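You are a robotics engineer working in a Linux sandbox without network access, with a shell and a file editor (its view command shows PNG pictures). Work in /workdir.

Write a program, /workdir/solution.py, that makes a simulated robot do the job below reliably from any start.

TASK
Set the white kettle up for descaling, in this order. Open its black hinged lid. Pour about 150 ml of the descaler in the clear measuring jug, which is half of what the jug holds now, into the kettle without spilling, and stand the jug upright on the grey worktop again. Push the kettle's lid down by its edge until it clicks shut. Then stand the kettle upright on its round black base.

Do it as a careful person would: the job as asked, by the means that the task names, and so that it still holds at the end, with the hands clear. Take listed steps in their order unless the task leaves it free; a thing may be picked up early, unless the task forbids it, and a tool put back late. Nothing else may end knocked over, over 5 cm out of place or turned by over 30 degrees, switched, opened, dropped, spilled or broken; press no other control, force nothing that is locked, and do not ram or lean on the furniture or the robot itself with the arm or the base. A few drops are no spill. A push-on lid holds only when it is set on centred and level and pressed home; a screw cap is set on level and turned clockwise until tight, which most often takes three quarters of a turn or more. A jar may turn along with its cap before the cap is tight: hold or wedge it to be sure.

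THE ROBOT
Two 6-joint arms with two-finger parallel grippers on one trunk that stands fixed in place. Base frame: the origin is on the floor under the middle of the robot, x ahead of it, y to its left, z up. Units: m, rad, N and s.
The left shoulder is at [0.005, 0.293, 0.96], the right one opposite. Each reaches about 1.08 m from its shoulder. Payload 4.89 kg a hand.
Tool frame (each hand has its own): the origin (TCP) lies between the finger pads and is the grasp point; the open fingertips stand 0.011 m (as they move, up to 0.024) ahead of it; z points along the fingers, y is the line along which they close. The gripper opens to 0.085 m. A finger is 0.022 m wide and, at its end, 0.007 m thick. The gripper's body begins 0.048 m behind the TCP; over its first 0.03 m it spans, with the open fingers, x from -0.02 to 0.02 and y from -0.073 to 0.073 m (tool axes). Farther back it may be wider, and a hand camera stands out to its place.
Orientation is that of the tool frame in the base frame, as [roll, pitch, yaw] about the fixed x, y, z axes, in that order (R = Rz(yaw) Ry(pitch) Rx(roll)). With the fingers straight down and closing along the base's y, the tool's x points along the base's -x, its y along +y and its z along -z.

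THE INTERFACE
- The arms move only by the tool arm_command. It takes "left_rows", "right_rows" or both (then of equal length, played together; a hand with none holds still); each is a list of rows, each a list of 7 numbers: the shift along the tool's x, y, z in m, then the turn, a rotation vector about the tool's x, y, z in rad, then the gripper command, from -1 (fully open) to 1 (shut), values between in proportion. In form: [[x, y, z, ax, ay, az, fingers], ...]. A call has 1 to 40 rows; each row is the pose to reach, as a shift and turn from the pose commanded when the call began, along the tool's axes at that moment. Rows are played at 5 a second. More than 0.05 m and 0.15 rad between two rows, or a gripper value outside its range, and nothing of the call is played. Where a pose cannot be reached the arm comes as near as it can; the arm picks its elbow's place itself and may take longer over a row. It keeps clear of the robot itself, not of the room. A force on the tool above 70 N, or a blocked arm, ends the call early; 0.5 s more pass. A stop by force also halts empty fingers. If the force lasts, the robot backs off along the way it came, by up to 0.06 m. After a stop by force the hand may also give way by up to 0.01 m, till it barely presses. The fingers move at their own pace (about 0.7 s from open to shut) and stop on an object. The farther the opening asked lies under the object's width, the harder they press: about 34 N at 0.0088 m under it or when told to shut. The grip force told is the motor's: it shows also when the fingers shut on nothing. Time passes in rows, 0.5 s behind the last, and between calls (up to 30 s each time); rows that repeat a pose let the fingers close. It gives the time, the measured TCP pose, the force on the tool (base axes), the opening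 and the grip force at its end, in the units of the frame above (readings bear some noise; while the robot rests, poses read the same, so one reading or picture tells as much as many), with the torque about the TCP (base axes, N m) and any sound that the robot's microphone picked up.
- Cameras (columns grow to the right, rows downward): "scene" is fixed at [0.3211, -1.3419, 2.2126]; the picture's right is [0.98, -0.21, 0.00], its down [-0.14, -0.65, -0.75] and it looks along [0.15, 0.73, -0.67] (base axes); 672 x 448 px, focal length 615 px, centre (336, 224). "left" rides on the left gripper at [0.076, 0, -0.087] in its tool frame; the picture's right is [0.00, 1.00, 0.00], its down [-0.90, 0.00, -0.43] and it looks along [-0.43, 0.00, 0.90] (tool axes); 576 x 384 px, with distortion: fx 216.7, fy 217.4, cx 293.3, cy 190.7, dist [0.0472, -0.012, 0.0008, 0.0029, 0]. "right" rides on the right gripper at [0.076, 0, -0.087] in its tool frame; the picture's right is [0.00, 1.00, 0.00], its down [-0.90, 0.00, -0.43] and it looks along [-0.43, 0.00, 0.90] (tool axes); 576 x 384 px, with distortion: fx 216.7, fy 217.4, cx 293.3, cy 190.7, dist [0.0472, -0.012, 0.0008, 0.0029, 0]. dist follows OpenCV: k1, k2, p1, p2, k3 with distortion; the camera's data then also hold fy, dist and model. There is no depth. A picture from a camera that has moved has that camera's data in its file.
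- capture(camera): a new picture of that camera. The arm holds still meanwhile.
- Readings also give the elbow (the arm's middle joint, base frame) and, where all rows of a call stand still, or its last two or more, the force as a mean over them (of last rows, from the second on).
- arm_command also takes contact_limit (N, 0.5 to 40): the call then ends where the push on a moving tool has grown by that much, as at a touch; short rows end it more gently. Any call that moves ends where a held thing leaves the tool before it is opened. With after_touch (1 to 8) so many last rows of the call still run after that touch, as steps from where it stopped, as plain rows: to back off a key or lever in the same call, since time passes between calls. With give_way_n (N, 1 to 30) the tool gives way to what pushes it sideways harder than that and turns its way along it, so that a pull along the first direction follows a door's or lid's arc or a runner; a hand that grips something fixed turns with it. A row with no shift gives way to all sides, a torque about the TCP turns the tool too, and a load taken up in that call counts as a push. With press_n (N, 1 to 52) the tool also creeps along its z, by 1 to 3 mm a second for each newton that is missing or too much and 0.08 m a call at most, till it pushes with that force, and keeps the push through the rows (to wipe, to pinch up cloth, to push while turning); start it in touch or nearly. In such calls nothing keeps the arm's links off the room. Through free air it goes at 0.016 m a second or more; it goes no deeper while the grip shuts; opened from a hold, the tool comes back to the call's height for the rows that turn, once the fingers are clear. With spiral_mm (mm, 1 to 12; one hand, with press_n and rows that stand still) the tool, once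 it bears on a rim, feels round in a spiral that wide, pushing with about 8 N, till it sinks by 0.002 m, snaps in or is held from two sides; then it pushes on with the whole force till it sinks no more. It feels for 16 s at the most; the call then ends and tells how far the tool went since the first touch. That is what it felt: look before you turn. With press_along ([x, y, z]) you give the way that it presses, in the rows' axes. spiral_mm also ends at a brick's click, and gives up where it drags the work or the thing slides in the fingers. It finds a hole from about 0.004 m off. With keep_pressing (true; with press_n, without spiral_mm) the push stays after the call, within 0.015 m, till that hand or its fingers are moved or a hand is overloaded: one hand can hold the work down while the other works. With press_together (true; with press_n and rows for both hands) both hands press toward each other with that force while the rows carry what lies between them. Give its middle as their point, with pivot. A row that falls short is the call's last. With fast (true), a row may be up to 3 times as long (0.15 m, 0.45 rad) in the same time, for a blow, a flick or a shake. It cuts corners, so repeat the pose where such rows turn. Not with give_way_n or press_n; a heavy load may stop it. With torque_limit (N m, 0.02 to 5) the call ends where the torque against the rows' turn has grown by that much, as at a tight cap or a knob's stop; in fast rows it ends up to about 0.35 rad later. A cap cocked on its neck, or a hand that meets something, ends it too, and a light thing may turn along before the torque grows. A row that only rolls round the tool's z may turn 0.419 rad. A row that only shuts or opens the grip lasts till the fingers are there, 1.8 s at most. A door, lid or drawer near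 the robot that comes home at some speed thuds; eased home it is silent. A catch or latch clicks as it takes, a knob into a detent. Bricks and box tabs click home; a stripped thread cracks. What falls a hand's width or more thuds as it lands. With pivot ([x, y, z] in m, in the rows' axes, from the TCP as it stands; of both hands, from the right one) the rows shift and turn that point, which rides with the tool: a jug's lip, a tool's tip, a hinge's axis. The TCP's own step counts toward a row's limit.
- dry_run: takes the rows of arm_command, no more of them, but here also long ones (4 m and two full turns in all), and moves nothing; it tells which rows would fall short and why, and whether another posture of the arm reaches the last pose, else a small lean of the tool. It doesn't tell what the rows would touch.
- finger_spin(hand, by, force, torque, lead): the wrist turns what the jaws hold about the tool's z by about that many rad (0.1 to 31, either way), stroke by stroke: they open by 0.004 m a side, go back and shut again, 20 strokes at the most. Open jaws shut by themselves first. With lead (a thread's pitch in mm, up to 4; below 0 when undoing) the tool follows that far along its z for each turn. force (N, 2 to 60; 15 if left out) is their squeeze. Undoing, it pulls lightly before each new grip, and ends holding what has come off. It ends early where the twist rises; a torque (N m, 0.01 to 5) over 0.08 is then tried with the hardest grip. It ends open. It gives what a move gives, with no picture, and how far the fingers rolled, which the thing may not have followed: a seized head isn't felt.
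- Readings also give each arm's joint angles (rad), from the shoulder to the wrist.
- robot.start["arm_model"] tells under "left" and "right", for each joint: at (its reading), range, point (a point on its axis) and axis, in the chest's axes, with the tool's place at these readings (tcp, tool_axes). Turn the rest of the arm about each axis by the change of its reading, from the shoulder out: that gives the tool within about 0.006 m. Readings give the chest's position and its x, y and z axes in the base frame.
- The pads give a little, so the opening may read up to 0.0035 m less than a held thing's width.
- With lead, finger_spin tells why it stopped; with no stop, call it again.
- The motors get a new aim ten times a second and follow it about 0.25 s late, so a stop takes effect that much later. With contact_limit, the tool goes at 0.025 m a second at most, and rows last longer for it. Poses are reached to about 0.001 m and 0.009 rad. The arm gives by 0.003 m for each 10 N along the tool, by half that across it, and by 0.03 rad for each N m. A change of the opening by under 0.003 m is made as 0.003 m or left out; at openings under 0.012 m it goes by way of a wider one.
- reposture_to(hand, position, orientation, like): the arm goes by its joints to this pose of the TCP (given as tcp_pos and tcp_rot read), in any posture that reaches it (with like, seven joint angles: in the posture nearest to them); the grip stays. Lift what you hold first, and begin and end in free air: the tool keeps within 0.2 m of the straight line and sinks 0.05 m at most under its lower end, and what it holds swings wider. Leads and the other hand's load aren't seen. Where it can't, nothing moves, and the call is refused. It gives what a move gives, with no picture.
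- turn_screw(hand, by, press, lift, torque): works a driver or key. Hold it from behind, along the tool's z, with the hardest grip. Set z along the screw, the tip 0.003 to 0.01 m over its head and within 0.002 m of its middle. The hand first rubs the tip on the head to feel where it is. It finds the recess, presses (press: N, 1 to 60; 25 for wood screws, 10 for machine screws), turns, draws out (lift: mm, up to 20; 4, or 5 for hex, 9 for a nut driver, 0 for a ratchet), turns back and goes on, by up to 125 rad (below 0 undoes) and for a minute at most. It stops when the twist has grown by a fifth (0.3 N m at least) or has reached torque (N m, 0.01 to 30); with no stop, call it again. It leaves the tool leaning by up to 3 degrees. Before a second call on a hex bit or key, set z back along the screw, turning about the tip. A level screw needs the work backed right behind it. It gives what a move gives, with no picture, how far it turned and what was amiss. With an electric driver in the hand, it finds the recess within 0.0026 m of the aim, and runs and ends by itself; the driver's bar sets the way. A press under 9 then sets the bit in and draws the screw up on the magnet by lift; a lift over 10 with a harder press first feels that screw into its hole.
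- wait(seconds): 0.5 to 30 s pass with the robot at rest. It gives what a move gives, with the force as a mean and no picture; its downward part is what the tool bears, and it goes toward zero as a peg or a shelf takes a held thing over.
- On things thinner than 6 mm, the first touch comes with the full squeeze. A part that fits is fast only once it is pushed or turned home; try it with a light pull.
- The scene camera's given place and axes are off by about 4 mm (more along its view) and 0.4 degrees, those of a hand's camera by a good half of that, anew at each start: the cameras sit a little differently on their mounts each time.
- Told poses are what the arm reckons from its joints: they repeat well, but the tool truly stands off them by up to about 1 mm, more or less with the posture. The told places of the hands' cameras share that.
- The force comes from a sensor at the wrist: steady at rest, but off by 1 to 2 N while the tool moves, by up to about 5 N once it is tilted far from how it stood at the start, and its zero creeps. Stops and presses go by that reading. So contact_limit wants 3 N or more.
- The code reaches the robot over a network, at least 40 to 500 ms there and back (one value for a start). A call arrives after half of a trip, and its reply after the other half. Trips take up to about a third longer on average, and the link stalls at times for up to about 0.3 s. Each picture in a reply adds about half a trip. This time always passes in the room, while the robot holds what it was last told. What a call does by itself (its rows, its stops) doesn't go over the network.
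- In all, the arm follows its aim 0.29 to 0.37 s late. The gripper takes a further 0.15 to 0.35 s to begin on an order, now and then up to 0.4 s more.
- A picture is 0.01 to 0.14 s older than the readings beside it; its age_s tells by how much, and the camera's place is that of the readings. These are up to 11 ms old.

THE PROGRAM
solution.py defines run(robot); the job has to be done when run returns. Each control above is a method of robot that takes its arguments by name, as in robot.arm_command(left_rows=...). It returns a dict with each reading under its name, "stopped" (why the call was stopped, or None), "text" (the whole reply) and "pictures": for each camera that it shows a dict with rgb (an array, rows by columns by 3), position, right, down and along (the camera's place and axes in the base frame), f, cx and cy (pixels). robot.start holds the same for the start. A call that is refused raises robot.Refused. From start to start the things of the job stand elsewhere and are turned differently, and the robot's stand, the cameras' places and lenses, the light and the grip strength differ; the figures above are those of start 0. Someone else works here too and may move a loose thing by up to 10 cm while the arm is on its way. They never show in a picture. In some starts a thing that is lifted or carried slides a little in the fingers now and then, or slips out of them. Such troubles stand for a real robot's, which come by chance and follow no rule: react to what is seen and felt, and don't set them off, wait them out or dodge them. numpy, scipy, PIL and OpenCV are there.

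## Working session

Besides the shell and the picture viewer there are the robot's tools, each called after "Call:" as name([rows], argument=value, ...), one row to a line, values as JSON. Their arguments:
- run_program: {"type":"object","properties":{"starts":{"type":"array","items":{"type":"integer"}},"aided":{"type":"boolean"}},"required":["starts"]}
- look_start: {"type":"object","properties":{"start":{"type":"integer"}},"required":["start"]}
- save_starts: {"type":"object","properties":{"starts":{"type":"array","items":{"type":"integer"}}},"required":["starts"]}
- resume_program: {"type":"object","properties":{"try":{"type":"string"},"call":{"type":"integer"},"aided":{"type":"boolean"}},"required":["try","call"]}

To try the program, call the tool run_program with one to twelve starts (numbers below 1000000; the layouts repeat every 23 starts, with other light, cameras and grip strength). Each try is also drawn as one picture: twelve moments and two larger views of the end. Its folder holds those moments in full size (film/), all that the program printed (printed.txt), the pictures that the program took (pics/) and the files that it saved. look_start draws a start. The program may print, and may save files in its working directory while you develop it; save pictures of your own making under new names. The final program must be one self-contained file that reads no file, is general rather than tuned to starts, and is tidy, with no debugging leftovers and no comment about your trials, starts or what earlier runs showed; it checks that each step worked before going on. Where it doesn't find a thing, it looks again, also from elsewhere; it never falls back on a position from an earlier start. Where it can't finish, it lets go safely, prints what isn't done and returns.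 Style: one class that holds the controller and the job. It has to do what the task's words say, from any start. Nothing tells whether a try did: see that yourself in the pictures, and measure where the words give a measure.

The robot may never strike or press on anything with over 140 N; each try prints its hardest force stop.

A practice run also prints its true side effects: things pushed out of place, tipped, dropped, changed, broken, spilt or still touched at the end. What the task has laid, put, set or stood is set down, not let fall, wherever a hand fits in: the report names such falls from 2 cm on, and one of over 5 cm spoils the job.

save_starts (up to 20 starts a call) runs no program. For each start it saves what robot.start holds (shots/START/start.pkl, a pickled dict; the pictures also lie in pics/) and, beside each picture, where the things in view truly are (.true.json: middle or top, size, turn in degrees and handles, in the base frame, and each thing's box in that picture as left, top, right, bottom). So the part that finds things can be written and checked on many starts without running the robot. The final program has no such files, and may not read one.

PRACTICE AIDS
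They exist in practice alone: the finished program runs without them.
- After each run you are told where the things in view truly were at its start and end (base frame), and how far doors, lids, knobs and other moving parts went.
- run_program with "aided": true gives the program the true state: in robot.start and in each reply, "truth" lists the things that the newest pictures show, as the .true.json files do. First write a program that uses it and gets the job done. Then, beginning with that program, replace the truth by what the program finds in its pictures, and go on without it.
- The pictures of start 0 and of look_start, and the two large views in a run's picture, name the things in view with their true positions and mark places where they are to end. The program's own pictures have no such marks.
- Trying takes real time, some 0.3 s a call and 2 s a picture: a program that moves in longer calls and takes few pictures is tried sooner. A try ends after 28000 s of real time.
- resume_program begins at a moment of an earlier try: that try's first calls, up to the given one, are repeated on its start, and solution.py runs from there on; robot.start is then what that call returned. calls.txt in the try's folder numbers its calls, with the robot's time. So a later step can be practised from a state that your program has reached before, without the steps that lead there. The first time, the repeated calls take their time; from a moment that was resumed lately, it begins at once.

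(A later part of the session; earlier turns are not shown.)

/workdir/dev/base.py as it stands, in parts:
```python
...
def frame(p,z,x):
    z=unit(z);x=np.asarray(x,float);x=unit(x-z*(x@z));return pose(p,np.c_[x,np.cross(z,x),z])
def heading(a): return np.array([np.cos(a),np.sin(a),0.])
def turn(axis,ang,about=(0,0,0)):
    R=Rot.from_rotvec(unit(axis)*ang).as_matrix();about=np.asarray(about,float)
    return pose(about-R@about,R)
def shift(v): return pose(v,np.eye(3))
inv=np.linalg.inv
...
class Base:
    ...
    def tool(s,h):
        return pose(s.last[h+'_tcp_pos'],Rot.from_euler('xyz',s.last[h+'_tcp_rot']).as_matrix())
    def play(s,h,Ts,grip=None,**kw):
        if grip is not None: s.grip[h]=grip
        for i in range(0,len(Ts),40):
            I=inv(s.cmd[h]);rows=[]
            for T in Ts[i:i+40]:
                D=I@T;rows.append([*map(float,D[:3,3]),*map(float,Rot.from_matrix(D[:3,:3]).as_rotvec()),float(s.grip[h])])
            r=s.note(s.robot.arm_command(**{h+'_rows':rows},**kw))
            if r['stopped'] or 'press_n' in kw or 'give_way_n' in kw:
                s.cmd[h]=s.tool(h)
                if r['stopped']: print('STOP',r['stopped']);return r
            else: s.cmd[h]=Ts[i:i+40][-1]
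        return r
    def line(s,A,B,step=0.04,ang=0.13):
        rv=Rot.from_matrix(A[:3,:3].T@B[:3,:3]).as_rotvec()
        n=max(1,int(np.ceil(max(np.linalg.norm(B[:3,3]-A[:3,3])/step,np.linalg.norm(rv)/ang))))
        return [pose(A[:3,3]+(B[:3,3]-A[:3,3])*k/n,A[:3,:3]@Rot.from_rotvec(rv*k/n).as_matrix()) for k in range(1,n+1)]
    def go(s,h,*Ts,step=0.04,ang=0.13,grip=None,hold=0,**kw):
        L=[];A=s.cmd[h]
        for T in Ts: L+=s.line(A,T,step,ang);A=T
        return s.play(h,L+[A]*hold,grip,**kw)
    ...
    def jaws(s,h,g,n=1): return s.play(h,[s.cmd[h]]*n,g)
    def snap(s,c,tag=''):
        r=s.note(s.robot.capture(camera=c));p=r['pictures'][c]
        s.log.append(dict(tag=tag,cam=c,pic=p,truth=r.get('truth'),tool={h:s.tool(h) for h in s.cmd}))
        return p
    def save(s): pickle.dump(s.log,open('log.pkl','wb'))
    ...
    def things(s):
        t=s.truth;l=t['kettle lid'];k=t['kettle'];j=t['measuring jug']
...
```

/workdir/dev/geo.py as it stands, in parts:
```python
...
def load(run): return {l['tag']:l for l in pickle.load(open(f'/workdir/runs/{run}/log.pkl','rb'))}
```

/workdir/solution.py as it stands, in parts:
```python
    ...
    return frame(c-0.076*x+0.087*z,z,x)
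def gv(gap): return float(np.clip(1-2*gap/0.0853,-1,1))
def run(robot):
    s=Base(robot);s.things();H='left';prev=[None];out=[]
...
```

View /workdir/dev/o.png

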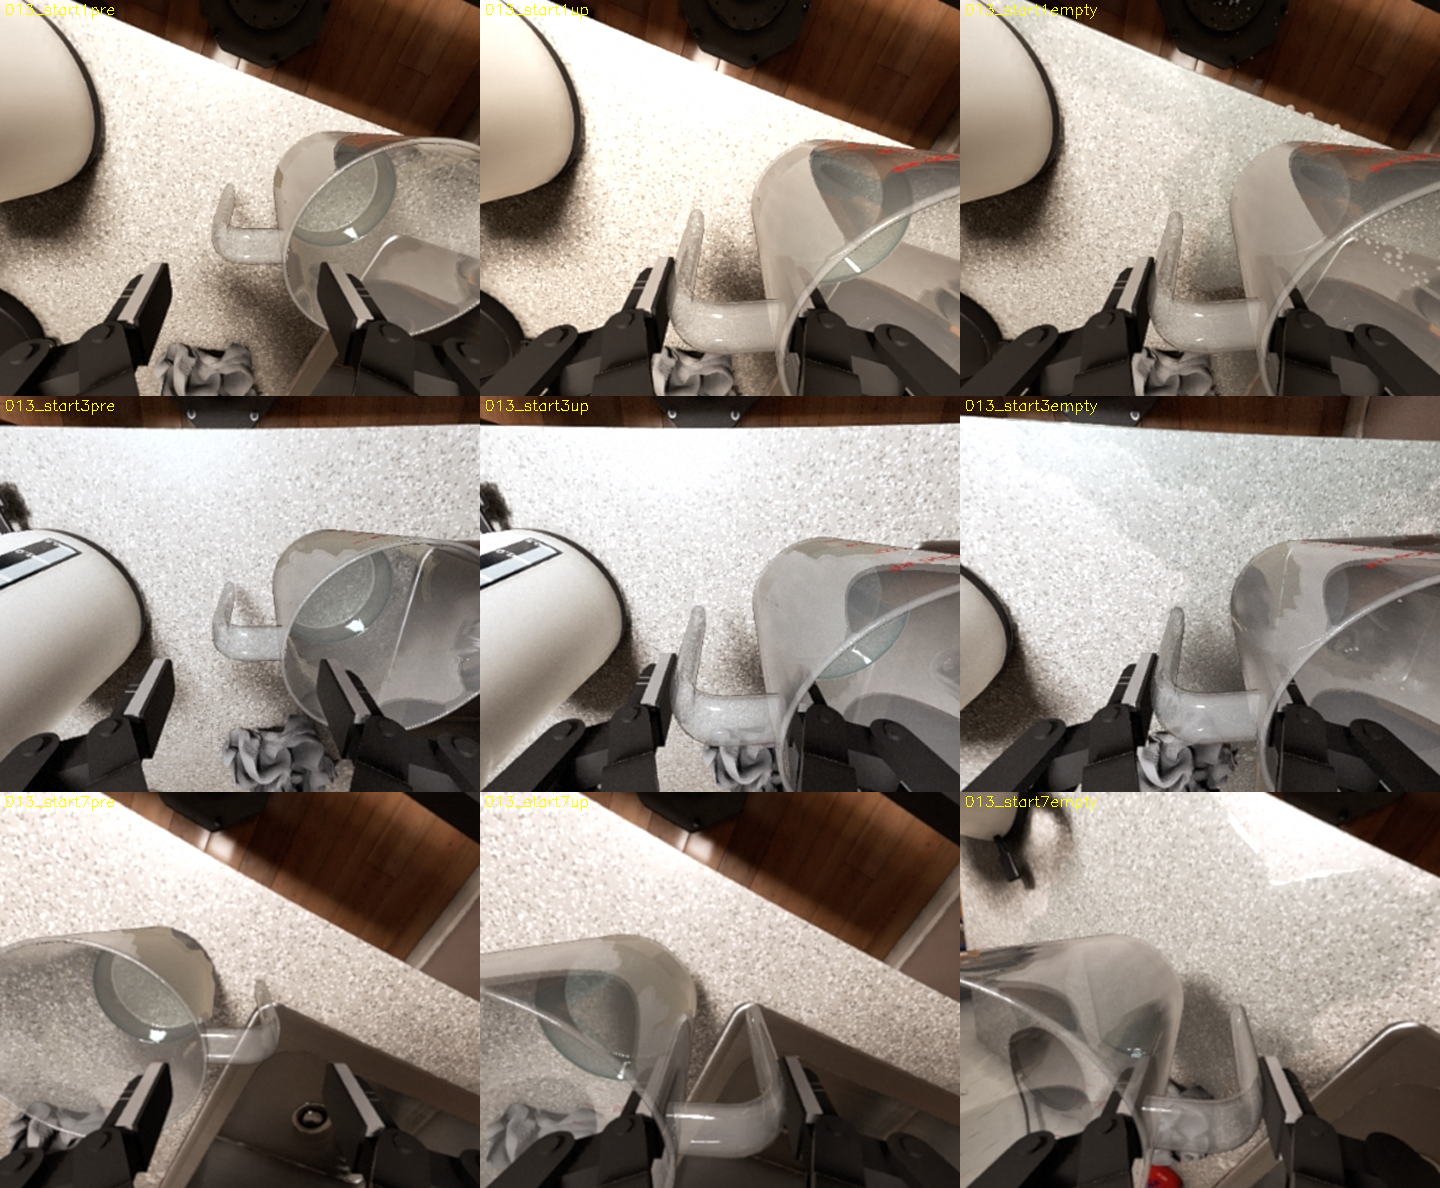

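```bash
cd /workdir; python3 - <<'E'
s=open('dev/base.py').read()
s=s.replace("""            else: s.cmd[h]=Ts[i:i+40][-1]
""","""            else:
                s.cmd[h]=Ts[i:i+40][-1]
                D=inv(s.cmd[h])@s.tool(h)
                if np.linalg.norm(D[:3,3])>0.012 or Rot.from_matrix(D[:3,:3]).magnitude()>0.1: print('SHORT',r['text'][:300]);s.cmd[h]=s.tool(h)
""").replace("print('STOP',r['stopped'])","print('STOP',r['stopped'][:70])")
s+="def gv(gap): return float(np.clip(1-2*gap/0.0853,-1,1))\n"
open('dev/base.py','w').write(s)
E
cat > dev/e10.py <<'E'
def run(robot):
    s=Base(robot);s.things();H='right'
    h=heading(s.kyaw);side=np.cross(Z,h);piv=s.kp+0.0585*h+0.199*Z
    lid=lambda:s.truth['kettle lid']['now']
    def odd(r): return [l for l in r['text'].split('\n') if not l.startswith(('left','right','chest','time'))]
    s.go('left',shift([-0.05,0.2,0.05])@s.cmd['left'])
    knob=s.kp-0.016*h+0.2235*Z
    G=shift([0,0,0.002])@turn(side,np.radians(-20),knob)@frame(knob+0.011*Z,-Z,-h)
    s.go(H,shift([0,0,0.08])@G,grip=gv(0.05));s.snap(H)
    for a in(3,8,20,40,60):
        T=turn(side,np.radians(lid()),piv)@G
        s.go(H,T@shift([0,0,-0.04]),T,step=0.015);s.jaws(H,1)
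        r=s.go(H,*[turn(side,np.radians(b),piv)@G for b in np.linspace(lid(),a,6)[1:]],step=0.008,ang=0.06);b=lid();o=odd(r)
        r=s.jaws(H,gv(0.05));c=lid();s.go(H,s.cmd[H]@shift([0,0,-0.09]));print('to',a,b,o,'released',c,lid(),odd(r))
        if lid()>75: break
    def push(al):
        al=np.radians(al);lam=np.radians(-15)+al*35/82
        corner=piv+0.094*(-h*np.cos(al)+Z*np.sin(al))+0.005*(h*np.sin(al)+Z*np.cos(al))
        T=turn(side,lam)@frame([0,0,0],-Z,-h)
        T[:3,3]=corner-0.011*T[:3,0]-0.02*T[:3,2];return T
    s.go(H,shift([0,0,0.06])@s.cmd[H],shift(0.02*h+0.05*Z)@push(82),shift(0.02*h)@push(82),grip=gv(0.04));s.snap(H,'c82')
    f0=np.array(s.last[H+'_contact_force'])
    for al in(82,70,55,40,25,15,10,7,5,3,1,0,-1,-2,-3):
        r=s.go(H,push(al),step=0.008,ang=0.06,hold=1);print(al,lid(),np.round(np.array(r[H+'_contact_force'])-f0,1),s.truth['kettle']['centre'],odd(r))
        if al in(40,0): s.snap(H,'c%d'%al)
    s.go(H,shift([0,0,0.08])@s.cmd[H]);print(lid(),r.keys())
    s.save()
E
cat dev/base.py dev/e10.py > solution.py
```

```text
(no output)
```

Call:
run_program(starts=[0], aided=true)

```text
start 0: the program ran to its end; ended at 79 s after 48 calls; force stops 0; side effects: none; picture: runs/014_start0/film.png
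truly, at the start (base frame, m): kettle lid middle [0.527, -0.05, 1.109], turned to -0.0 degrees (shut 0.0, open 82.0); measuring jug middle [0.464, 0.215, 0.982], turned 87.0 degrees; kettle middle [0.535, -0.077, 1.008], turned -73.0 degrees; sink unit worktop top [0.649, -0.025, 0.91], turned -90.0 degrees; kettle base top [0.818, -0.075, 0.927], turned -155.0 degrees; kettle switch middle [0.45, -0.128, 0.932], turned to -0.0 degrees (shut 0.0, open 14.0)
truly, at the end (base frame, m): kettle lid middle [0.527, -0.047, 1.109], turned to -0.0 degrees (shut 0.0, open 82.0); measuring jug middle [0.464, 0.215, 0.982], turned 87.0 degrees; kettle middle [0.534, -0.074, 1.008], turned -73.0 degrees; sink unit worktop top [0.649, -0.025, 0.91], turned -90.0 degrees; kettle base top [0.818, -0.075, 0.927], turned -155.0 degrees; kettle switch middle [0.449, -0.126, 0.932], turned to 0.0 degrees (shut 0.0, open 14.0); crumpled cloth middle [0.723, 0.171, 0.942], turned -150.0 degrees; kettle base middle [0.818, -0.075, 0.921], turned -65.0 degrees; top sink unit drawer middle [0.586, -0.045, 0.779], slid to 0.0 (shut 0.0, open 0.475); kettle plug middle [0.949, 0.01, 1.08], turned -90.0 degrees
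truly, parts that move: kettle lid turns from 0 (shut) to 82 (open) degrees: -0 at the start, -0 to 61.3 on the way, -0 at the end; kettle switch turns from 0 (shut) to 14 (open) degrees: -0 at the start, -0 to -0 on the way, 0 at the end; top sink unit drawer slides from 0 (shut) to 475 (open) mm: 0 at the start, 0 to 0 on the way, 0 at the end
to 3 2.6 [] released -0.0 -0.0 []
to 8 7.6 [] released -0.0 -0.0 ['heard: click']
to 20 20.1 [] released -0.0 -0.0 ['heard: click']
to 40 40.4 [] released -0.0 -0.0 ['heard: click']
to 60 61.3 [] released -0.0 -0.0 ['heard: click']
82 -0.0 [-0.1 -0.3 -0.1] [0.534, -0.074, 1.008] []
70 -0.0 [0.2 0.2 0.4] [0.534, -0.074, 1.008] []
55 -0.0 [ 0.5 -0.3  0.3] [0.534, -0.074, 1.008] []
40 -0.0 [ 0.2 -0.5 -0.7] [0.534, -0.074, 1.008] []
25 -0.0 [-0.1 -0.6  0.1] [0.534, -0.074, 1.008] []
15 -0.0 [ 0.4 -0.8  0.3] [0.534, -0.074, 1.008] []
10 -0.0 [-0.1 -0.1  0.3] [0.534, -0.074, 1.008] []
7 -0.0 [ 0.  -0.3  0.5] [0.534, -0.074, 1.008] []
5 -0.0 [ 0.1 -0.2  0.2] [0.534, -0.074, 1.008] []
3 -0.0 [ 0.1 -0.6  0.6] [0.534, -0.074, 1.008] []
1 -0.0 [ 0.4 -0.4  2.1] [0.534, -0.074, 1.008] []
0 -0.0 [ 0.4 -0.9  6.1] [0.534, -0.074, 1.008] []
-1 -0.0 [ 0.7 -1.6  8. ] [0.534, -0.074, 1.008] []
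-2 -0.0 [ 0.6 -2.2 12.3] [0.534, -0.074, 1.008] []
-3 -0.0 [-1.6 -3.5 15. ] [0.534, -0.074, 1.008] []
-0.0 dict_keys(['stopped', 'text', 'time', 'left_tcp_pos', 'left_tcp_rot', 'left_contact_force', 'left_moment', 'left_finger_gap', 'left_gripper_force', 'left_joint angles', 'left_elbow', 'right_tcp_pos', 'right_tcp_rot', 'right_contact_force', 'right_moment', 'right_finger_gap', 'right_gripper_force', 'right_joint angles', 'right_elbow', "right joints allow a turn about the tool's z of", 'chest position', 'chest axes', 'truth', 'pictures'])
```

```bash
cd /workdir; ls; ls dev runs; cat dev/base.py
```

```text
dev
pics
runs
shots
solution.py
start0
dev:
base.py
e1.py
e10.py
e2.py
e3.py
e4.py
e5.py
e6.py
e7.py
e8.py
e9.py
geo.py
last.sh
m_left0.png
m_left1.png
m_right0.png
m_right1.png
m_scene0.png
m_scene1.png
mont.py
o.png
o2.png
table.py

runs:
002_start1
004_start0
005_start0
006_start0
007_start0
008_start0
009_start0
010_start0
011_start0
012_start1
012_start2
012_start3
012_start4
012_start5
012_start6
013_start1
013_start2
013_start3
013_start6
013_start7
013_start9
014_start0
import numpy as np, pickle, time
from scipy.spatial.transform import Rotation as Rot
Z=np.array([0,0,1.])
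def unit(v):
    v=np.asarray(v,float); return v/np.linalg.norm(v)
def pose(p,R):
    T=np.eye(4);T[:3,:3]=R;T[:3,3]=p;return T
def frame(p,z,x):
    z=unit(z);x=np.asarray(x,float);x=unit(x-z*(x@z));return pose(p,np.c_[x,np.cross(z,x),z])
def heading(a): return np.array([np.cos(a),np.sin(a),0.])
def turn(axis,ang,about=(0,0,0)):
    R=Rot.from_rotvec(unit(axis)*ang).as_matrix();about=np.asarray(about,float)
    return pose(about-R@about,R)
def shift(v): return pose(v,np.eye(3))
inv=np.linalg.inv
def ik(hand,T,branch=1):
    s=1 if hand=='left' else -1
    b=np.array([0.06,s*0.42,0.96]);tz=T[:3,2]
    P=T[:3,3]-0.242*tz-b
    rho=np.hypot(P[0],P[1])
    if rho<0.14: return None
    psi=np.arctan2(P[1],P[0])+s*np.arcsin(0.134/rho)
    u=heading(psi);v=np.cross(Z,u)
    q5=branch*np.arccos(np.clip(-s*v@tz,-1,1))
    n=-(tz+s*v*np.cos(q5))/np.sin(q5)
    phi=np.arctan2(n@u,n[2]);w=u*np.cos(phi)-Z*np.sin(phi)
    a,h=(P-0.1*w)@u,(P-0.1*w)[2]
    c=(a*a+h*h-0.425**2-0.392**2)/(2*0.425*0.392)
    if abs(c)>1: return None
    q3=np.arccos(c);q1=np.arctan2(a,h)-np.arctan2(0.392*np.sin(q3),0.425+0.392*c)
    q4=(q1+q3-phi+1.34)%(2*np.pi)-1.34
    q6=np.arctan2(np.cross(-w,T[:3,0])@(-s*tz),-w@T[:3,0])
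    return np.array([-s*psi,q1,0,q3,q4,q5,q6])
class Base:
    def __init__(s,robot):
        s.robot=robot;s.last=robot.start
        s.cmd={h:s.tool(h) for h in('left','right')};s.grip={'left':-1.,'right':-1.}
        s.log=[];s.truth={};s.note(robot.start)
    def note(s,r):
        if 'left_tcp_pos' in r or 'right_tcp_pos' in r: s.last={**s.last,**r}
        for t in r.get('truth',[]) or []:
            s.truth[t['name']]=t
        return r
    def tool(s,h):
        return pose(s.last[h+'_tcp_pos'],Rot.from_euler('xyz',s.last[h+'_tcp_rot']).as_matrix())
    def play(s,h,Ts,grip=None,**kw):
        if grip is not None: s.grip[h]=grip
        for i in range(0,len(Ts),40):
            I=inv(s.cmd[h]);rows=[]
            for T in Ts[i:i+40]:
                D=I@T;rows.append([*map(float,D[:3,3]),*map(float,Rot.from_matrix(D[:3,:3]).as_rotvec()),float(s.grip[h])])
            r=s.note(s.robot.arm_command(**{h+'_rows':rows},**kw))
            if r['stopped'] or 'press_n' in kw or 'give_way_n' in kw:
                s.cmd[h]=s.tool(h)
                if r['stopped']: print('STOP',r['stopped'][:70]);return r
            else:
                s.cmd[h]=Ts[i:i+40][-1]
                D=inv(s.cmd[h])@s.tool(h)
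                if np.linalg.norm(D[:3,3])>0.012 or Rot.from_matrix(D[:3,:3]).magnitude()>0.1: print('SHORT',r['text'][:300]);s.cmd[h]=s.tool(h)
        return r
    def line(s,A,B,step=0.04,ang=0.13):
        rv=Rot.from_matrix(A[:3,:3].T@B[:3,:3]).as_rotvec()
        n=max(1,int(np.ceil(max(np.linalg.norm(B[:3,3]-A[:3,3])/step,np.linalg.norm(rv)/ang))))
        return [pose(A[:3,3]+(B[:3,3]-A[:3,3])*k/n,A[:3,:3]@Rot.from_rotvec(rv*k/n).as_matrix()) for k in range(1,n+1)]
    def go(s,h,*Ts,step=0.04,ang=0.13,grip=None,hold=0,**kw):
        L=[];A=s.cmd[h]
        for T in Ts: L+=s.line(A,T,step,ang);A=T
        return s.play(h,L+[A]*hold,grip,**kw)
    def repost(s,h,T,branch=1):
        q=ik(h,T,branch)
        r=s.note(s.robot.reposture_to(hand=h,position=T[:3,3].tolist(),orientation=Rot.from_matrix(T[:3,:3]).as_euler('xyz').tolist(),like=q.tolist()))
        s.cmd[h]=T if not r['stopped'] else s.tool(h)
        return r
    def jaws(s,h,g,n=1): return s.play(h,[s.cmd[h]]*n,g)
    def snap(s,c,tag=''):
        r=s.note(s.robot.capture(camera=c));p=r['pictures'][c]
        s.log.append(dict(tag=tag,cam=c,pic=p,truth=r.get('truth'),tool={h:s.tool(h) for h in s.cmd}))
        return p
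    def save(s): pickle.dump(s.log,open('log.pkl','wb'))
    def show(s,h,tag=''):
        L=s.last
        print(tag,'t',L['time'],'p',L[h+'_tcp_pos'],'r',L[h+'_tcp_rot'],'F',L[h+'_contact_force'],'M',L[h+'_moment'],'gap',L[h+'_finger_gap'],L[h+'_gripper_force'])
    def things(s):
        t=s.truth;l=t['kettle lid'];k=t['kettle'];j=t['measuring jug']
        s.kyaw=np.radians(k['yaw']);s.kp=np.array(l['pivot'])-0.0585*heading(s.kyaw);s.kp[2]=0.91
        s.jyaw=np.radians(j['yaw']);s.jp=np.array(j['centre'])-0.0145*heading(s.jyaw);s.jp[2]=0.91
def view(target,az,el,dist):
    """tool pose whose camera stands at az/el/dist from target, target 12 deg above the picture's middle, camera on top"""
    d=-(heading(az)*np.cos(el)+Z*np.sin(el));up=-heading(az)*np.sin(el)+Z*np.cos(el)
    a=np.radians(13);z=d*np.cos(a)+up*np.sin(a);x=up*np.cos(a)-d*np.sin(a)
    c=np.asarray(target)-d*dist
    return frame(c-0.076*x+0.087*z,z,x)
def gv(gap): return float(np.clip(1-2*gap/0.0853,-1,1))
```

```bash
cd /workdir; cat dev/geo.py dev/mont.py dev/table.py dev/last.sh; cat dev/e9.py; cat dev/e10.py; cat dev/e7.py
```

```text
import numpy as np,cv2,pickle,sys
sys.path.insert(0,'/workdir/dev')
from mont import mont
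from base import *
def project(pic,P):
    P=np.asarray(P,float);d=P-pic['position']
    z=d@pic['along'];x=d@pic['right']/z;y=d@pic['down']/z
    if 'dist' in pic:
        k1,k2,p1,p2,k3=pic['dist'];r2=np.minimum(x*x+y*y,4);g=1+r2*(k1+r2*(k2+r2*k3))
        x,y=x*g+2*p1*x*y+p2*(r2+2*x*x),y*g+p1*(r2+2*y*y)+2*p2*x*y
    return np.stack([pic['f']*x+pic['cx'],pic.get('fy',pic['f'])*y+pic['cy']],-1)
def ray(pic,uv):
    K=np.array([[pic['f'],0,pic['cx']],[0,pic.get('fy',pic['f']),pic['cy']],[0,0,1]])
    xy=cv2.undistortPoints(np.array(uv,float).reshape(-1,1,2),K,np.array(pic.get('dist',np.zeros(5))))[:,0]
    d=xy[:,:1]*pic['right']+xy[:,1:]*pic['down']+pic['along'];return d/np.linalg.norm(d,axis=1,keepdims=True)
def rect(pic,o,a,b,ar,br,res=0.0004,grid=0.02):
    A=np.arange(ar[0],ar[1],res);B=np.arange(br[1],br[0],-res)
    P=o+A[None,:,None]*a+B[:,None,None]*b
    uv=project(pic,P).astype(np.float32)
    im=cv2.remap(pic['rgb'],uv[...,0],uv[...,1],cv2.INTER_CUBIC)
    if grid:
        ov=im.copy()
        for g in np.arange(np.ceil(ar[0]/grid)*grid,ar[1],grid):
            x=int(round((g-ar[0])/res));cv2.line(ov,(x,0),(x,len(B)),(0,255,255),1);cv2.putText(im,'%d'%round(g*1000),(x+1,len(B)-4),0,0.4,(255,0,0),1);cv2.putText(ov,'%d'%round(g*1000),(x+1,len(B)-4),0,0.4,(255,0,0),1)
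        for g in np.arange(np.ceil(br[0]/grid)*grid,br[1],grid):
            y=int(round((br[1]-g)/res));cv2.line(ov,(0,y),(len(A),y),(0,255,255),1);cv2.putText(im,'%d'%round(g*1000),(1,y-2),0,0.4,(255,0,0),1);cv2.putText(ov,'%d'%round(g*1000),(1,y-2),0,0.4,(255,0,0),1)
        im=cv2.addWeighted(im,0.7,ov,0.3,0)
    return im
def load(run): return {l['tag']:l for l in pickle.load(open(f'/workdir/runs/{run}/log.pkl','rb'))}
import sys,pickle,numpy as np,cv2
def mont(ims,cols,out,scale=1,labels=None):
    ims=[cv2.resize(np.ascontiguousarray(i),None,fx=scale,fy=scale,interpolation=cv2.INTER_CUBIC if scale>1 else cv2.INTER_AREA) for i in ims]
    h=max(i.shape[0] for i in ims);w=max(i.shape[1] for i in ims)
    M=np.zeros((h*((len(ims)+cols-1)//cols),w*cols,3),np.uint8)
    for k,i in enumerate(ims):
        y,x=(k//cols)*h,(k%cols)*w
        M[y:y+i.shape[0],x:x+i.shape[1]]=i
        if labels: cv2.putText(M,str(labels[k]),(x+4,y+14),0,0.5,(255,255,0),1)
    cv2.imwrite(out,M[...,::-1])
if __name__=='__main__':
    L=pickle.load(open(sys.argv[1]+'/log.pkl','rb'))
    pre=sys.argv[2] if len(sys.argv)>2 else ''
    L=[l for l in L if l['tag'].startswith(pre)]
    mont([l['pic']['rgb'] for l in L],int(sys.argv[3]) if len(sys.argv)>3 else 3,'/workdir/dev/o.png',float(sys.argv[4]) if len(sys.argv)>4 else 1,[l['tag'] for l in L])
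import json,pickle,sys
for s in range(40):
    T={}
    for c in ['scene','left','right']:
        for t in json.load(open(f'shots/{s}/pics/000_{c}.true.json'))['things']: T[t['name']]=t
    d=pickle.load(open(f'shots/{s}/start.pkl','rb'))
    k,j,l,b,w,sw=[T.get(n,{}) for n in ['kettle','measuring jug','kettle lid','kettle base','sink unit worktop','kettle switch']]
    print(s,'K',k.get('centre'),k.get('size'),k.get('yaw'),'J',j.get('centre'),j.get('size'),j.get('yaw'),'B',b.get('top'),'W',w.get('top'),w.get('size'),w.get('yaw'), [n for n in T if n not in ['kettle','measuring jug','kettle lid','kettle base','sink unit worktop','kettle switch']])
    print('    cam',d['pictures']['scene']['position'],d['pictures']['scene']['f'],d['pictures']['left']['f'],l.get('shut_open'),'lid',l.get('centre'),l.get('handles'),l.get('pivot'),'sw',sw.get('centre'))
#!/bin/bash
# print the printed.txt of the last N runs
for d in $(ls -d /workdir/runs/* | sort -V | tail -$1); do echo "== $d"; cat $d/printed.txt | cut -c1-${2:-200}; done
def gv(gap): return float(np.clip(1-2*gap/0.0853,-1,1))
def run(robot):
    s=Base(robot);s.things();H='left';prev=[None];out=[]
    def st(tag):
        r=s.last;j=s.truth['measuring jug'];T=s.tool(H)
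        rel=(inv(T)@np.r_[j['handles'][0],1])[:3]*1000
        if prev[0] is None or np.linalg.norm(rel-prev[0])>1.8:
            out.append('%s@%.0f %s %d/%.1f'%(tag,r['time'],np.round(rel).astype(int).tolist(),j['tilt'],r[H+'_finger_gap']*1000));prev[0]=rel
    W=[]
    def wt(sec=1.5):
        r=s.note(robot.wait(seconds=sec));W.append('%.0f:%.2f'%(r['time'],r[H+'_mean force'][2]))
    s.go('right',shift([-0.05,-0.2,0.05])@s.cmd['right'])
    for k in range(3):
        g=heading(s.jyaw);side=np.cross(Z,g);old=s.jp.copy()
        C=[frame(s.jp+0.080*g+0.119*Z,-Z,side*e) for e in(1,-1)]
        G=min(C,key=lambda T:abs(ik(H,T)[6]))
        s.go(H,shift([0,0,0.15])@G,grip=gv(0.07));s.go(H,shift([0,0,0.06])@G);s.things()
        if np.linalg.norm(s.jp-old)<0.003: break
        print('moved',old,s.jp)
    s.snap(H,'pre');wt()
    s.go(H,G,step=0.015,contact_limit=5);wt()
    s.jaws(H,1);st('grip')
    U=shift([0,0,0.06])@G
    s.go(H,U,step=0.01);st('up');wt();s.snap(H,'up')
    for k in range(5): wt(4);st('hold')
    for k in range(12):
        s.go(H,shift([0.1,0,0.1])@U if k%2==0 else U,step=0.02);st('mv')
        if k%2: wt()
    s.snap(H,'late')
    V=shift([0,0,0.2])@U;s.go(H,V);st('hi');wt()
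    s.go(H,turn(side,-np.radians(100),V[:3,3])@V,hold=15);s.go(H,V);wt();s.go(H,U,step=0.02);wt();st('end');s.snap(H,'empty')
    s.go(H,shift([0,0,-0.005])@G,step=0.01,contact_limit=4)
    s.jaws(H,gv(0.07));s.go(H,U);wt()
    print(s.last['left_gripper_force'],'; '.join(out));print(' '.join(W))
    s.save()
def run(robot):
    s=Base(robot);s.things();H='right'
    h=heading(s.kyaw);side=np.cross(Z,h);piv=s.kp+0.0585*h+0.199*Z
    lid=lambda:s.truth['kettle lid']['now']
    def odd(r): return [l for l in r['text'].split('\n') if not l.startswith(('left','right','chest','time'))]
    s.go('left',shift([-0.05,0.2,0.05])@s.cmd['left'])
    knob=s.kp-0.016*h+0.2235*Z
    G=shift([0,0,0.002])@turn(side,np.radians(-20),knob)@frame(knob+0.011*Z,-Z,-h)
    s.go(H,shift([0,0,0.08])@G,grip=gv(0.05));s.snap(H)
    for a in(3,8,20,40,60):
        T=turn(side,np.radians(lid()),piv)@G
        s.go(H,T@shift([0,0,-0.04]),T,step=0.015);s.jaws(H,1)
        r=s.go(H,*[turn(side,np.radians(b),piv)@G for b in np.linspace(lid(),a,6)[1:]],step=0.008,ang=0.06);b=lid();o=odd(r)
        r=s.jaws(H,gv(0.05));c=lid();s.go(H,s.cmd[H]@shift([0,0,-0.09]));print('to',a,b,o,'released',c,lid(),odd(r))
        if lid()>75: break
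    def push(al):
        al=np.radians(al);lam=np.radians(-15)+al*35/82
        corner=piv+0.094*(-h*np.cos(al)+Z*np.sin(al))+0.005*(h*np.sin(al)+Z*np.cos(al))
        T=turn(side,lam)@frame([0,0,0],-Z,-h)
        T[:3,3]=corner-0.011*T[:3,0]-0.02*T[:3,2];return T
    s.go(H,shift([0,0,0.06])@s.cmd[H],shift(0.02*h+0.05*Z)@push(82),shift(0.02*h)@push(82),grip=gv(0.04));s.snap(H,'c82')
    f0=np.array(s.last[H+'_contact_force'])
    for al in(82,70,55,40,25,15,10,7,5,3,1,0,-1,-2,-3):
        r=s.go(H,push(al),step=0.008,ang=0.06,hold=1);print(al,lid(),np.round(np.array(r[H+'_contact_force'])-f0,1),s.truth['kettle']['centre'],odd(r))
        if al in(40,0): s.snap(H,'c%d'%al)
    s.go(H,shift([0,0,0.08])@s.cmd[H]);print(lid(),r.keys())
    s.save()
def gv(gap): return float(np.clip(1-2*gap/0.0853,-1,1))
def st(s,H,tag,name='kettle'):
    r=s.note(s.robot.wait(seconds=0.6));j=s.truth[name];print(tag,r['time'],r[H+'_mean force'],r[H+'_moment'],j['centre'],j['yaw'],j['tilt'],j['foot_top_z'][0],r[H+'_finger_gap'],r[H+'_gripper_force'])
def run(robot):
    s=Base(robot);s.things();H='right'
    s.go('left',shift([0.05,0.15,0])@s.cmd['left'])
    first=True
    for gam,close,h in[(46,0,0.118),(46,0.058,0.118),(35,0,0.122),(55,0.07,0.115),(0,0,0.14)]:
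        s.things();g=heading(s.kyaw);z=np.cross(Z,g);G=np.radians(gam)
        T=frame(s.kp+0.121*g+h*Z+0.003*z,z,g*np.sin(G)+Z*np.cos(G))
        pre=T@shift([0,0,-0.07])
        op={46:0.078,35:0.066,55:0.085,0:0.04}[gam]
        if first:
            s.repost(H,shift([0,0,0.15])@pre,-1);first=False
        s.go(H,pre,grip=gv(op));s.snap(H,'pre%d'%gam)
        r=s.go(H,T,step=0.015,contact_limit=5)
        st(s,H,'in %d %g'%(gam,close))
        s.jaws(H,gv(close),2);st(s,H,' shut')
        for dz in (0.01,0.025,0.05):
            s.go(H,shift([0,0,dz])@T,step=0.005);st(s,H,' up%g'%dz)
        s.snap(H,'up%d'%gam);s.snap('scene','up%d'%gam)
        s.go(H,T,step=0.005);s.jaws(H,gv(op),2);s.go(H,pre)
    s.save()
```

View /workdir/start0/pics/000_scene.png

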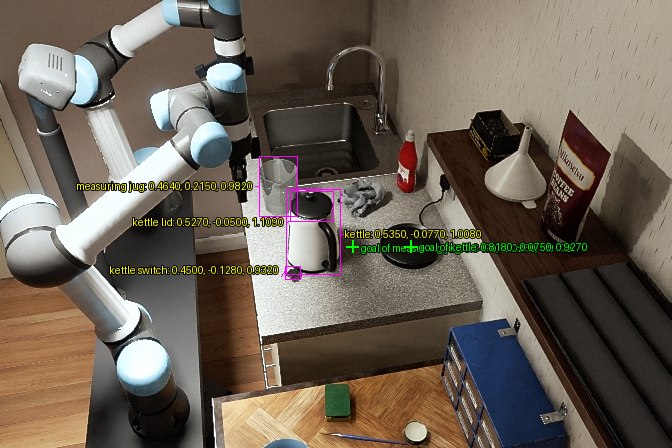

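```bash
cd /workdir; python3 dev/mont.py runs/005_start0 "" 3 0.9; python3 - <<'E'
import json
d=json.load(open('shots/0/pics/000_scene.true.json'))
for t in d['things']: print(t)
E
python3 dev/table.py | grep -v "^    cam" | head -23 | cut -c1-230
```

```text
{'name': 'kettle lid', 'centre': [0.527, -0.05, 1.109], 'handles': [[0.522, -0.035, 1.132]], 'moves': 'turns', 'axis': [0.96, 0.29, 0.0], 'pivot': [0.544, -0.106, 1.109], 'now': -0.0, 'shut_open': [0.0, 82.0], 'box': [290, 191, 333, 221]}
{'name': 'measuring jug', 'centre': [0.464, 0.215, 0.982], 'size': [0.173, 0.12, 0.145], 'yaw': 87.0, 'tilt': 0, 'foot_top_z': [0.91, 1.055], 'handles': [[0.468, 0.296, 0.99]], 'box': [259, 156, 297, 216]}
{'name': 'kettle', 'centre': [0.535, -0.077, 1.008], 'size': [0.219, 0.156, 0.196], 'yaw': -73.0, 'tilt': 0, 'foot_top_z': [0.91, 1.106], 'handles': [[0.562, -0.167, 1.023]], 'box': [286, 189, 340, 274]}
{'name': 'sink unit worktop', 'top': [0.649, -0.025, 0.91], 'size': [0.572, 0.596], 'yaw': -90.0}
{'name': 'kettle base', 'top': [0.818, -0.075, 0.927], 'size': [0.02, 0.02], 'yaw': -155.0}
{'name': 'kettle switch', 'centre': [0.45, -0.128, 0.932], 'handles': [[0.446, -0.132, 0.936]], 'moves': 'turns', 'axis': [0.73, -0.69, 0.0], 'pivot': [0.476, -0.1, 0.932], 'now': -0.0, 'shut_open': [0.0, 14.0], 'box': [285, 266, 300, 279]}
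0 K [0.535, -0.077, 1.008] [0.219, 0.156, 0.196] -73.0 J [0.464, 0.215, 0.982] [0.173, 0.12, 0.145] 87.0 B [0.818, -0.075, 0.927] W [0.649, -0.025, 0.91] [0.572, 0.596] -90.0 []
1 K [0.457, -0.162, 1.008] [0.219, 0.156, 0.196] -22.0 J [0.41, 0.133, 0.982] [0.173, 0.12, 0.145] -71.0 B [0.734, -0.204, 0.927] W [0.649, -0.075, 0.91] [0.572, 0.596] -90.0 []
2 K [0.412, -0.128, 1.008] [0.219, 0.156, 0.196] 95.0 J [0.524, 0.18, 0.982] [0.173, 0.12, 0.145] -113.0 B [0.798, -0.191, 0.927] W [0.649, -0.025, 0.91] [0.572, 0.596] -90.0 []
3 K [0.537, -0.151, 1.008] [0.219, 0.156, 0.196] -106.0 J [0.517, 0.132, 0.982] [0.173, 0.12, 0.145] -90.0 B [0.896, -0.208, 0.927] W [0.699, -0.075, 0.91] [0.572, 0.596] -90.0 []
4 K [0.504, -0.066, 1.008] [0.219, 0.156, 0.196] 9.0 J [0.514, 0.159, 0.982] [0.173, 0.12, 0.145] 3.0 B [0.855, -0.024, 0.927] W [0.649, 0.025, 0.91] [0.572, 0.596] -90.0 []
5 K [0.48, -0.231, 1.008] [0.219, 0.156, 0.196] -171.0 J [0.479, 0.065, 0.982] [0.173, 0.12, 0.145] 110.0 B [0.829, -0.128, 0.927] W [0.649, -0.075, 0.91] [0.572, 0.596] -90.0 []
6 K [0.579, -0.108, 1.008] [0.219, 0.156, 0.196] 5.0 J [0.447, 0.142, 0.982] [0.173, 0.12, 0.145] -75.0 B [0.838, -0.242, 0.927] W [0.649, -0.075, 0.91] [0.572, 0.596] -90.0 []
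7 K [0.426, -0.161, 1.008] [0.219, 0.156, 0.196] 99.0 J [0.45, 0.258, 0.982] [0.173, 0.12, 0.145] 116.0 B [0.856, -0.039, 0.927] W [0.649, 0.025, 0.91] [0.572, 0.596] -90.0 []
8 K [0.458, -0.122, 1.008] [0.219, 0.156, 0.196] -147.0 J [0.547, 0.115, 0.982] [0.173, 0.12, 0.145] 96.0 B [0.802, -0.14, 0.927] W [0.649, -0.025, 0.91] [0.572, 0.596] -90.0 []
9 K [0.459, -0.103, 1.008] [0.219, 0.156, 0.196] -83.0 J [0.535, 0.136, 0.982] [0.173, 0.12, 0.145] -77.0 B [0.848, -0.114, 0.927] W [0.649, -0.025, 0.91] [0.572, 0.596] -90.0 []
10 K [0.429, -0.16, 1.008] [0.219, 0.156, 0.196] 58.0 J [0.445, 0.18, 0.982] [0.173, 0.12, 0.145] 159.0 B [0.793, -0.092, 0.928] W [0.649, -0.025, 0.91] [0.572, 0.596] -90.0 []
11 K [0.461, -0.109, 1.008] [0.219, 0.156, 0.196] -33.0 J [0.459, 0.248, 0.982] [0.173, 0.12, 0.145] 99.0 B [0.84, -0.179, 0.927] W [0.649, 0.025, 0.91] [0.572, 0.596] -90.0 []
12 K [0.52, -0.051, 1.008] [0.219, 0.156, 0.196] 172.0 J [0.451, 0.16, 0.982] [0.173, 0.12, 0.145] 154.0 B [0.828, -0.115, 0.927] W [0.649, -0.025, 0.91] [0.572, 0.596] -90.0 []
13 K [0.464, -0.039, 1.008] [0.219, 0.156, 0.196] -1.0 J [0.431, 0.192, 0.982] [0.173, 0.12, 0.145] -23.0 B [0.85, -0.078, 0.927] W [0.649, -0.025, 0.91] [0.572, 0.596] -90.0 []
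14 K [0.436, -0.111, 1.008] [0.219, 0.156, 0.196] -133.0 J [0.462, 0.15, 0.982] [0.173, 0.12, 0.145] -147.0 B [0.756, -0.182, 0.927] W [0.649, -0.025, 0.91] [0.572, 0.596] -90.0 []
15 K [0.551, -0.198, 1.008] [0.219, 0.156, 0.196] -113.0 J [0.537, 0.07, 0.982] [0.173, 0.12, 0.145] -72.0 B [0.792, -0.112, 0.927] W [0.699, -0.025, 0.91] [0.572, 0.596] -90.0 []
16 K [0.532, -0.171, 1.008] [0.219, 0.156, 0.196] 97.0 J [0.525, 0.055, 0.982] [0.173, 0.12, 0.145] -86.0 B [0.876, -0.101, 0.927] W [0.699, -0.075, 0.91] [0.572, 0.596] -90.0 []
17 K [0.503, -0.169, 1.008] [0.219, 0.156, 0.196] 118.0 J [0.581, 0.094, 0.982] [0.173, 0.12, 0.145] 86.0 B [0.777, -0.078, 0.927] W [0.699, -0.025, 0.91] [0.572, 0.596] -90.0 []
18 K [0.587, -0.185, 1.008] [0.219, 0.156, 0.196] -4.0 J [0.472, 0.177, 0.982] [0.173, 0.12, 0.145] 142.0 B [0.815, -0.014, 0.927] W [0.699, 0.025, 0.91] [0.572, 0.596] -90.0 []
19 K [0.463, -0.237, 1.008] [0.219, 0.156, 0.196] -121.0 J [0.479, 0.042, 0.982] [0.173, 0.12, 0.145] 56.0 B [0.817, -0.23, 0.927] W [0.649, -0.075, 0.91] [0.572, 0.596] -90.0 []
20 K [0.527, -0.081, 1.008] [0.219, 0.156, 0.196] -81.0 J [0.495, 0.203, 0.982] [0.173, 0.12, 0.145] -96.0 B [0.809, -0.048, 0.927] W [0.649, 0.025, 0.91] [0.572, 0.596] -90.0 []
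21 K [0.516, -0.13, 1.008] [0.219, 0.156, 0.196] -45.0 J [0.41, 0.114, 0.982] [0.173, 0.12, 0.145] 93.0 B [0.831, -0.221, 0.927] W [0.649, -0.075, 0.91] [0.572, 0.596] -90.0 []
22 K [0.543, -0.092, 1.008] [0.219, 0.156, 0.196] 62.0 J [0.534, 0.263, 0.982] [0.173, 0.12, 0.145] 151.0 B [0.79, -0.005, 0.927] W [0.699, 0.025, 0.91] [0.572, 0.596] -90.0 []
```

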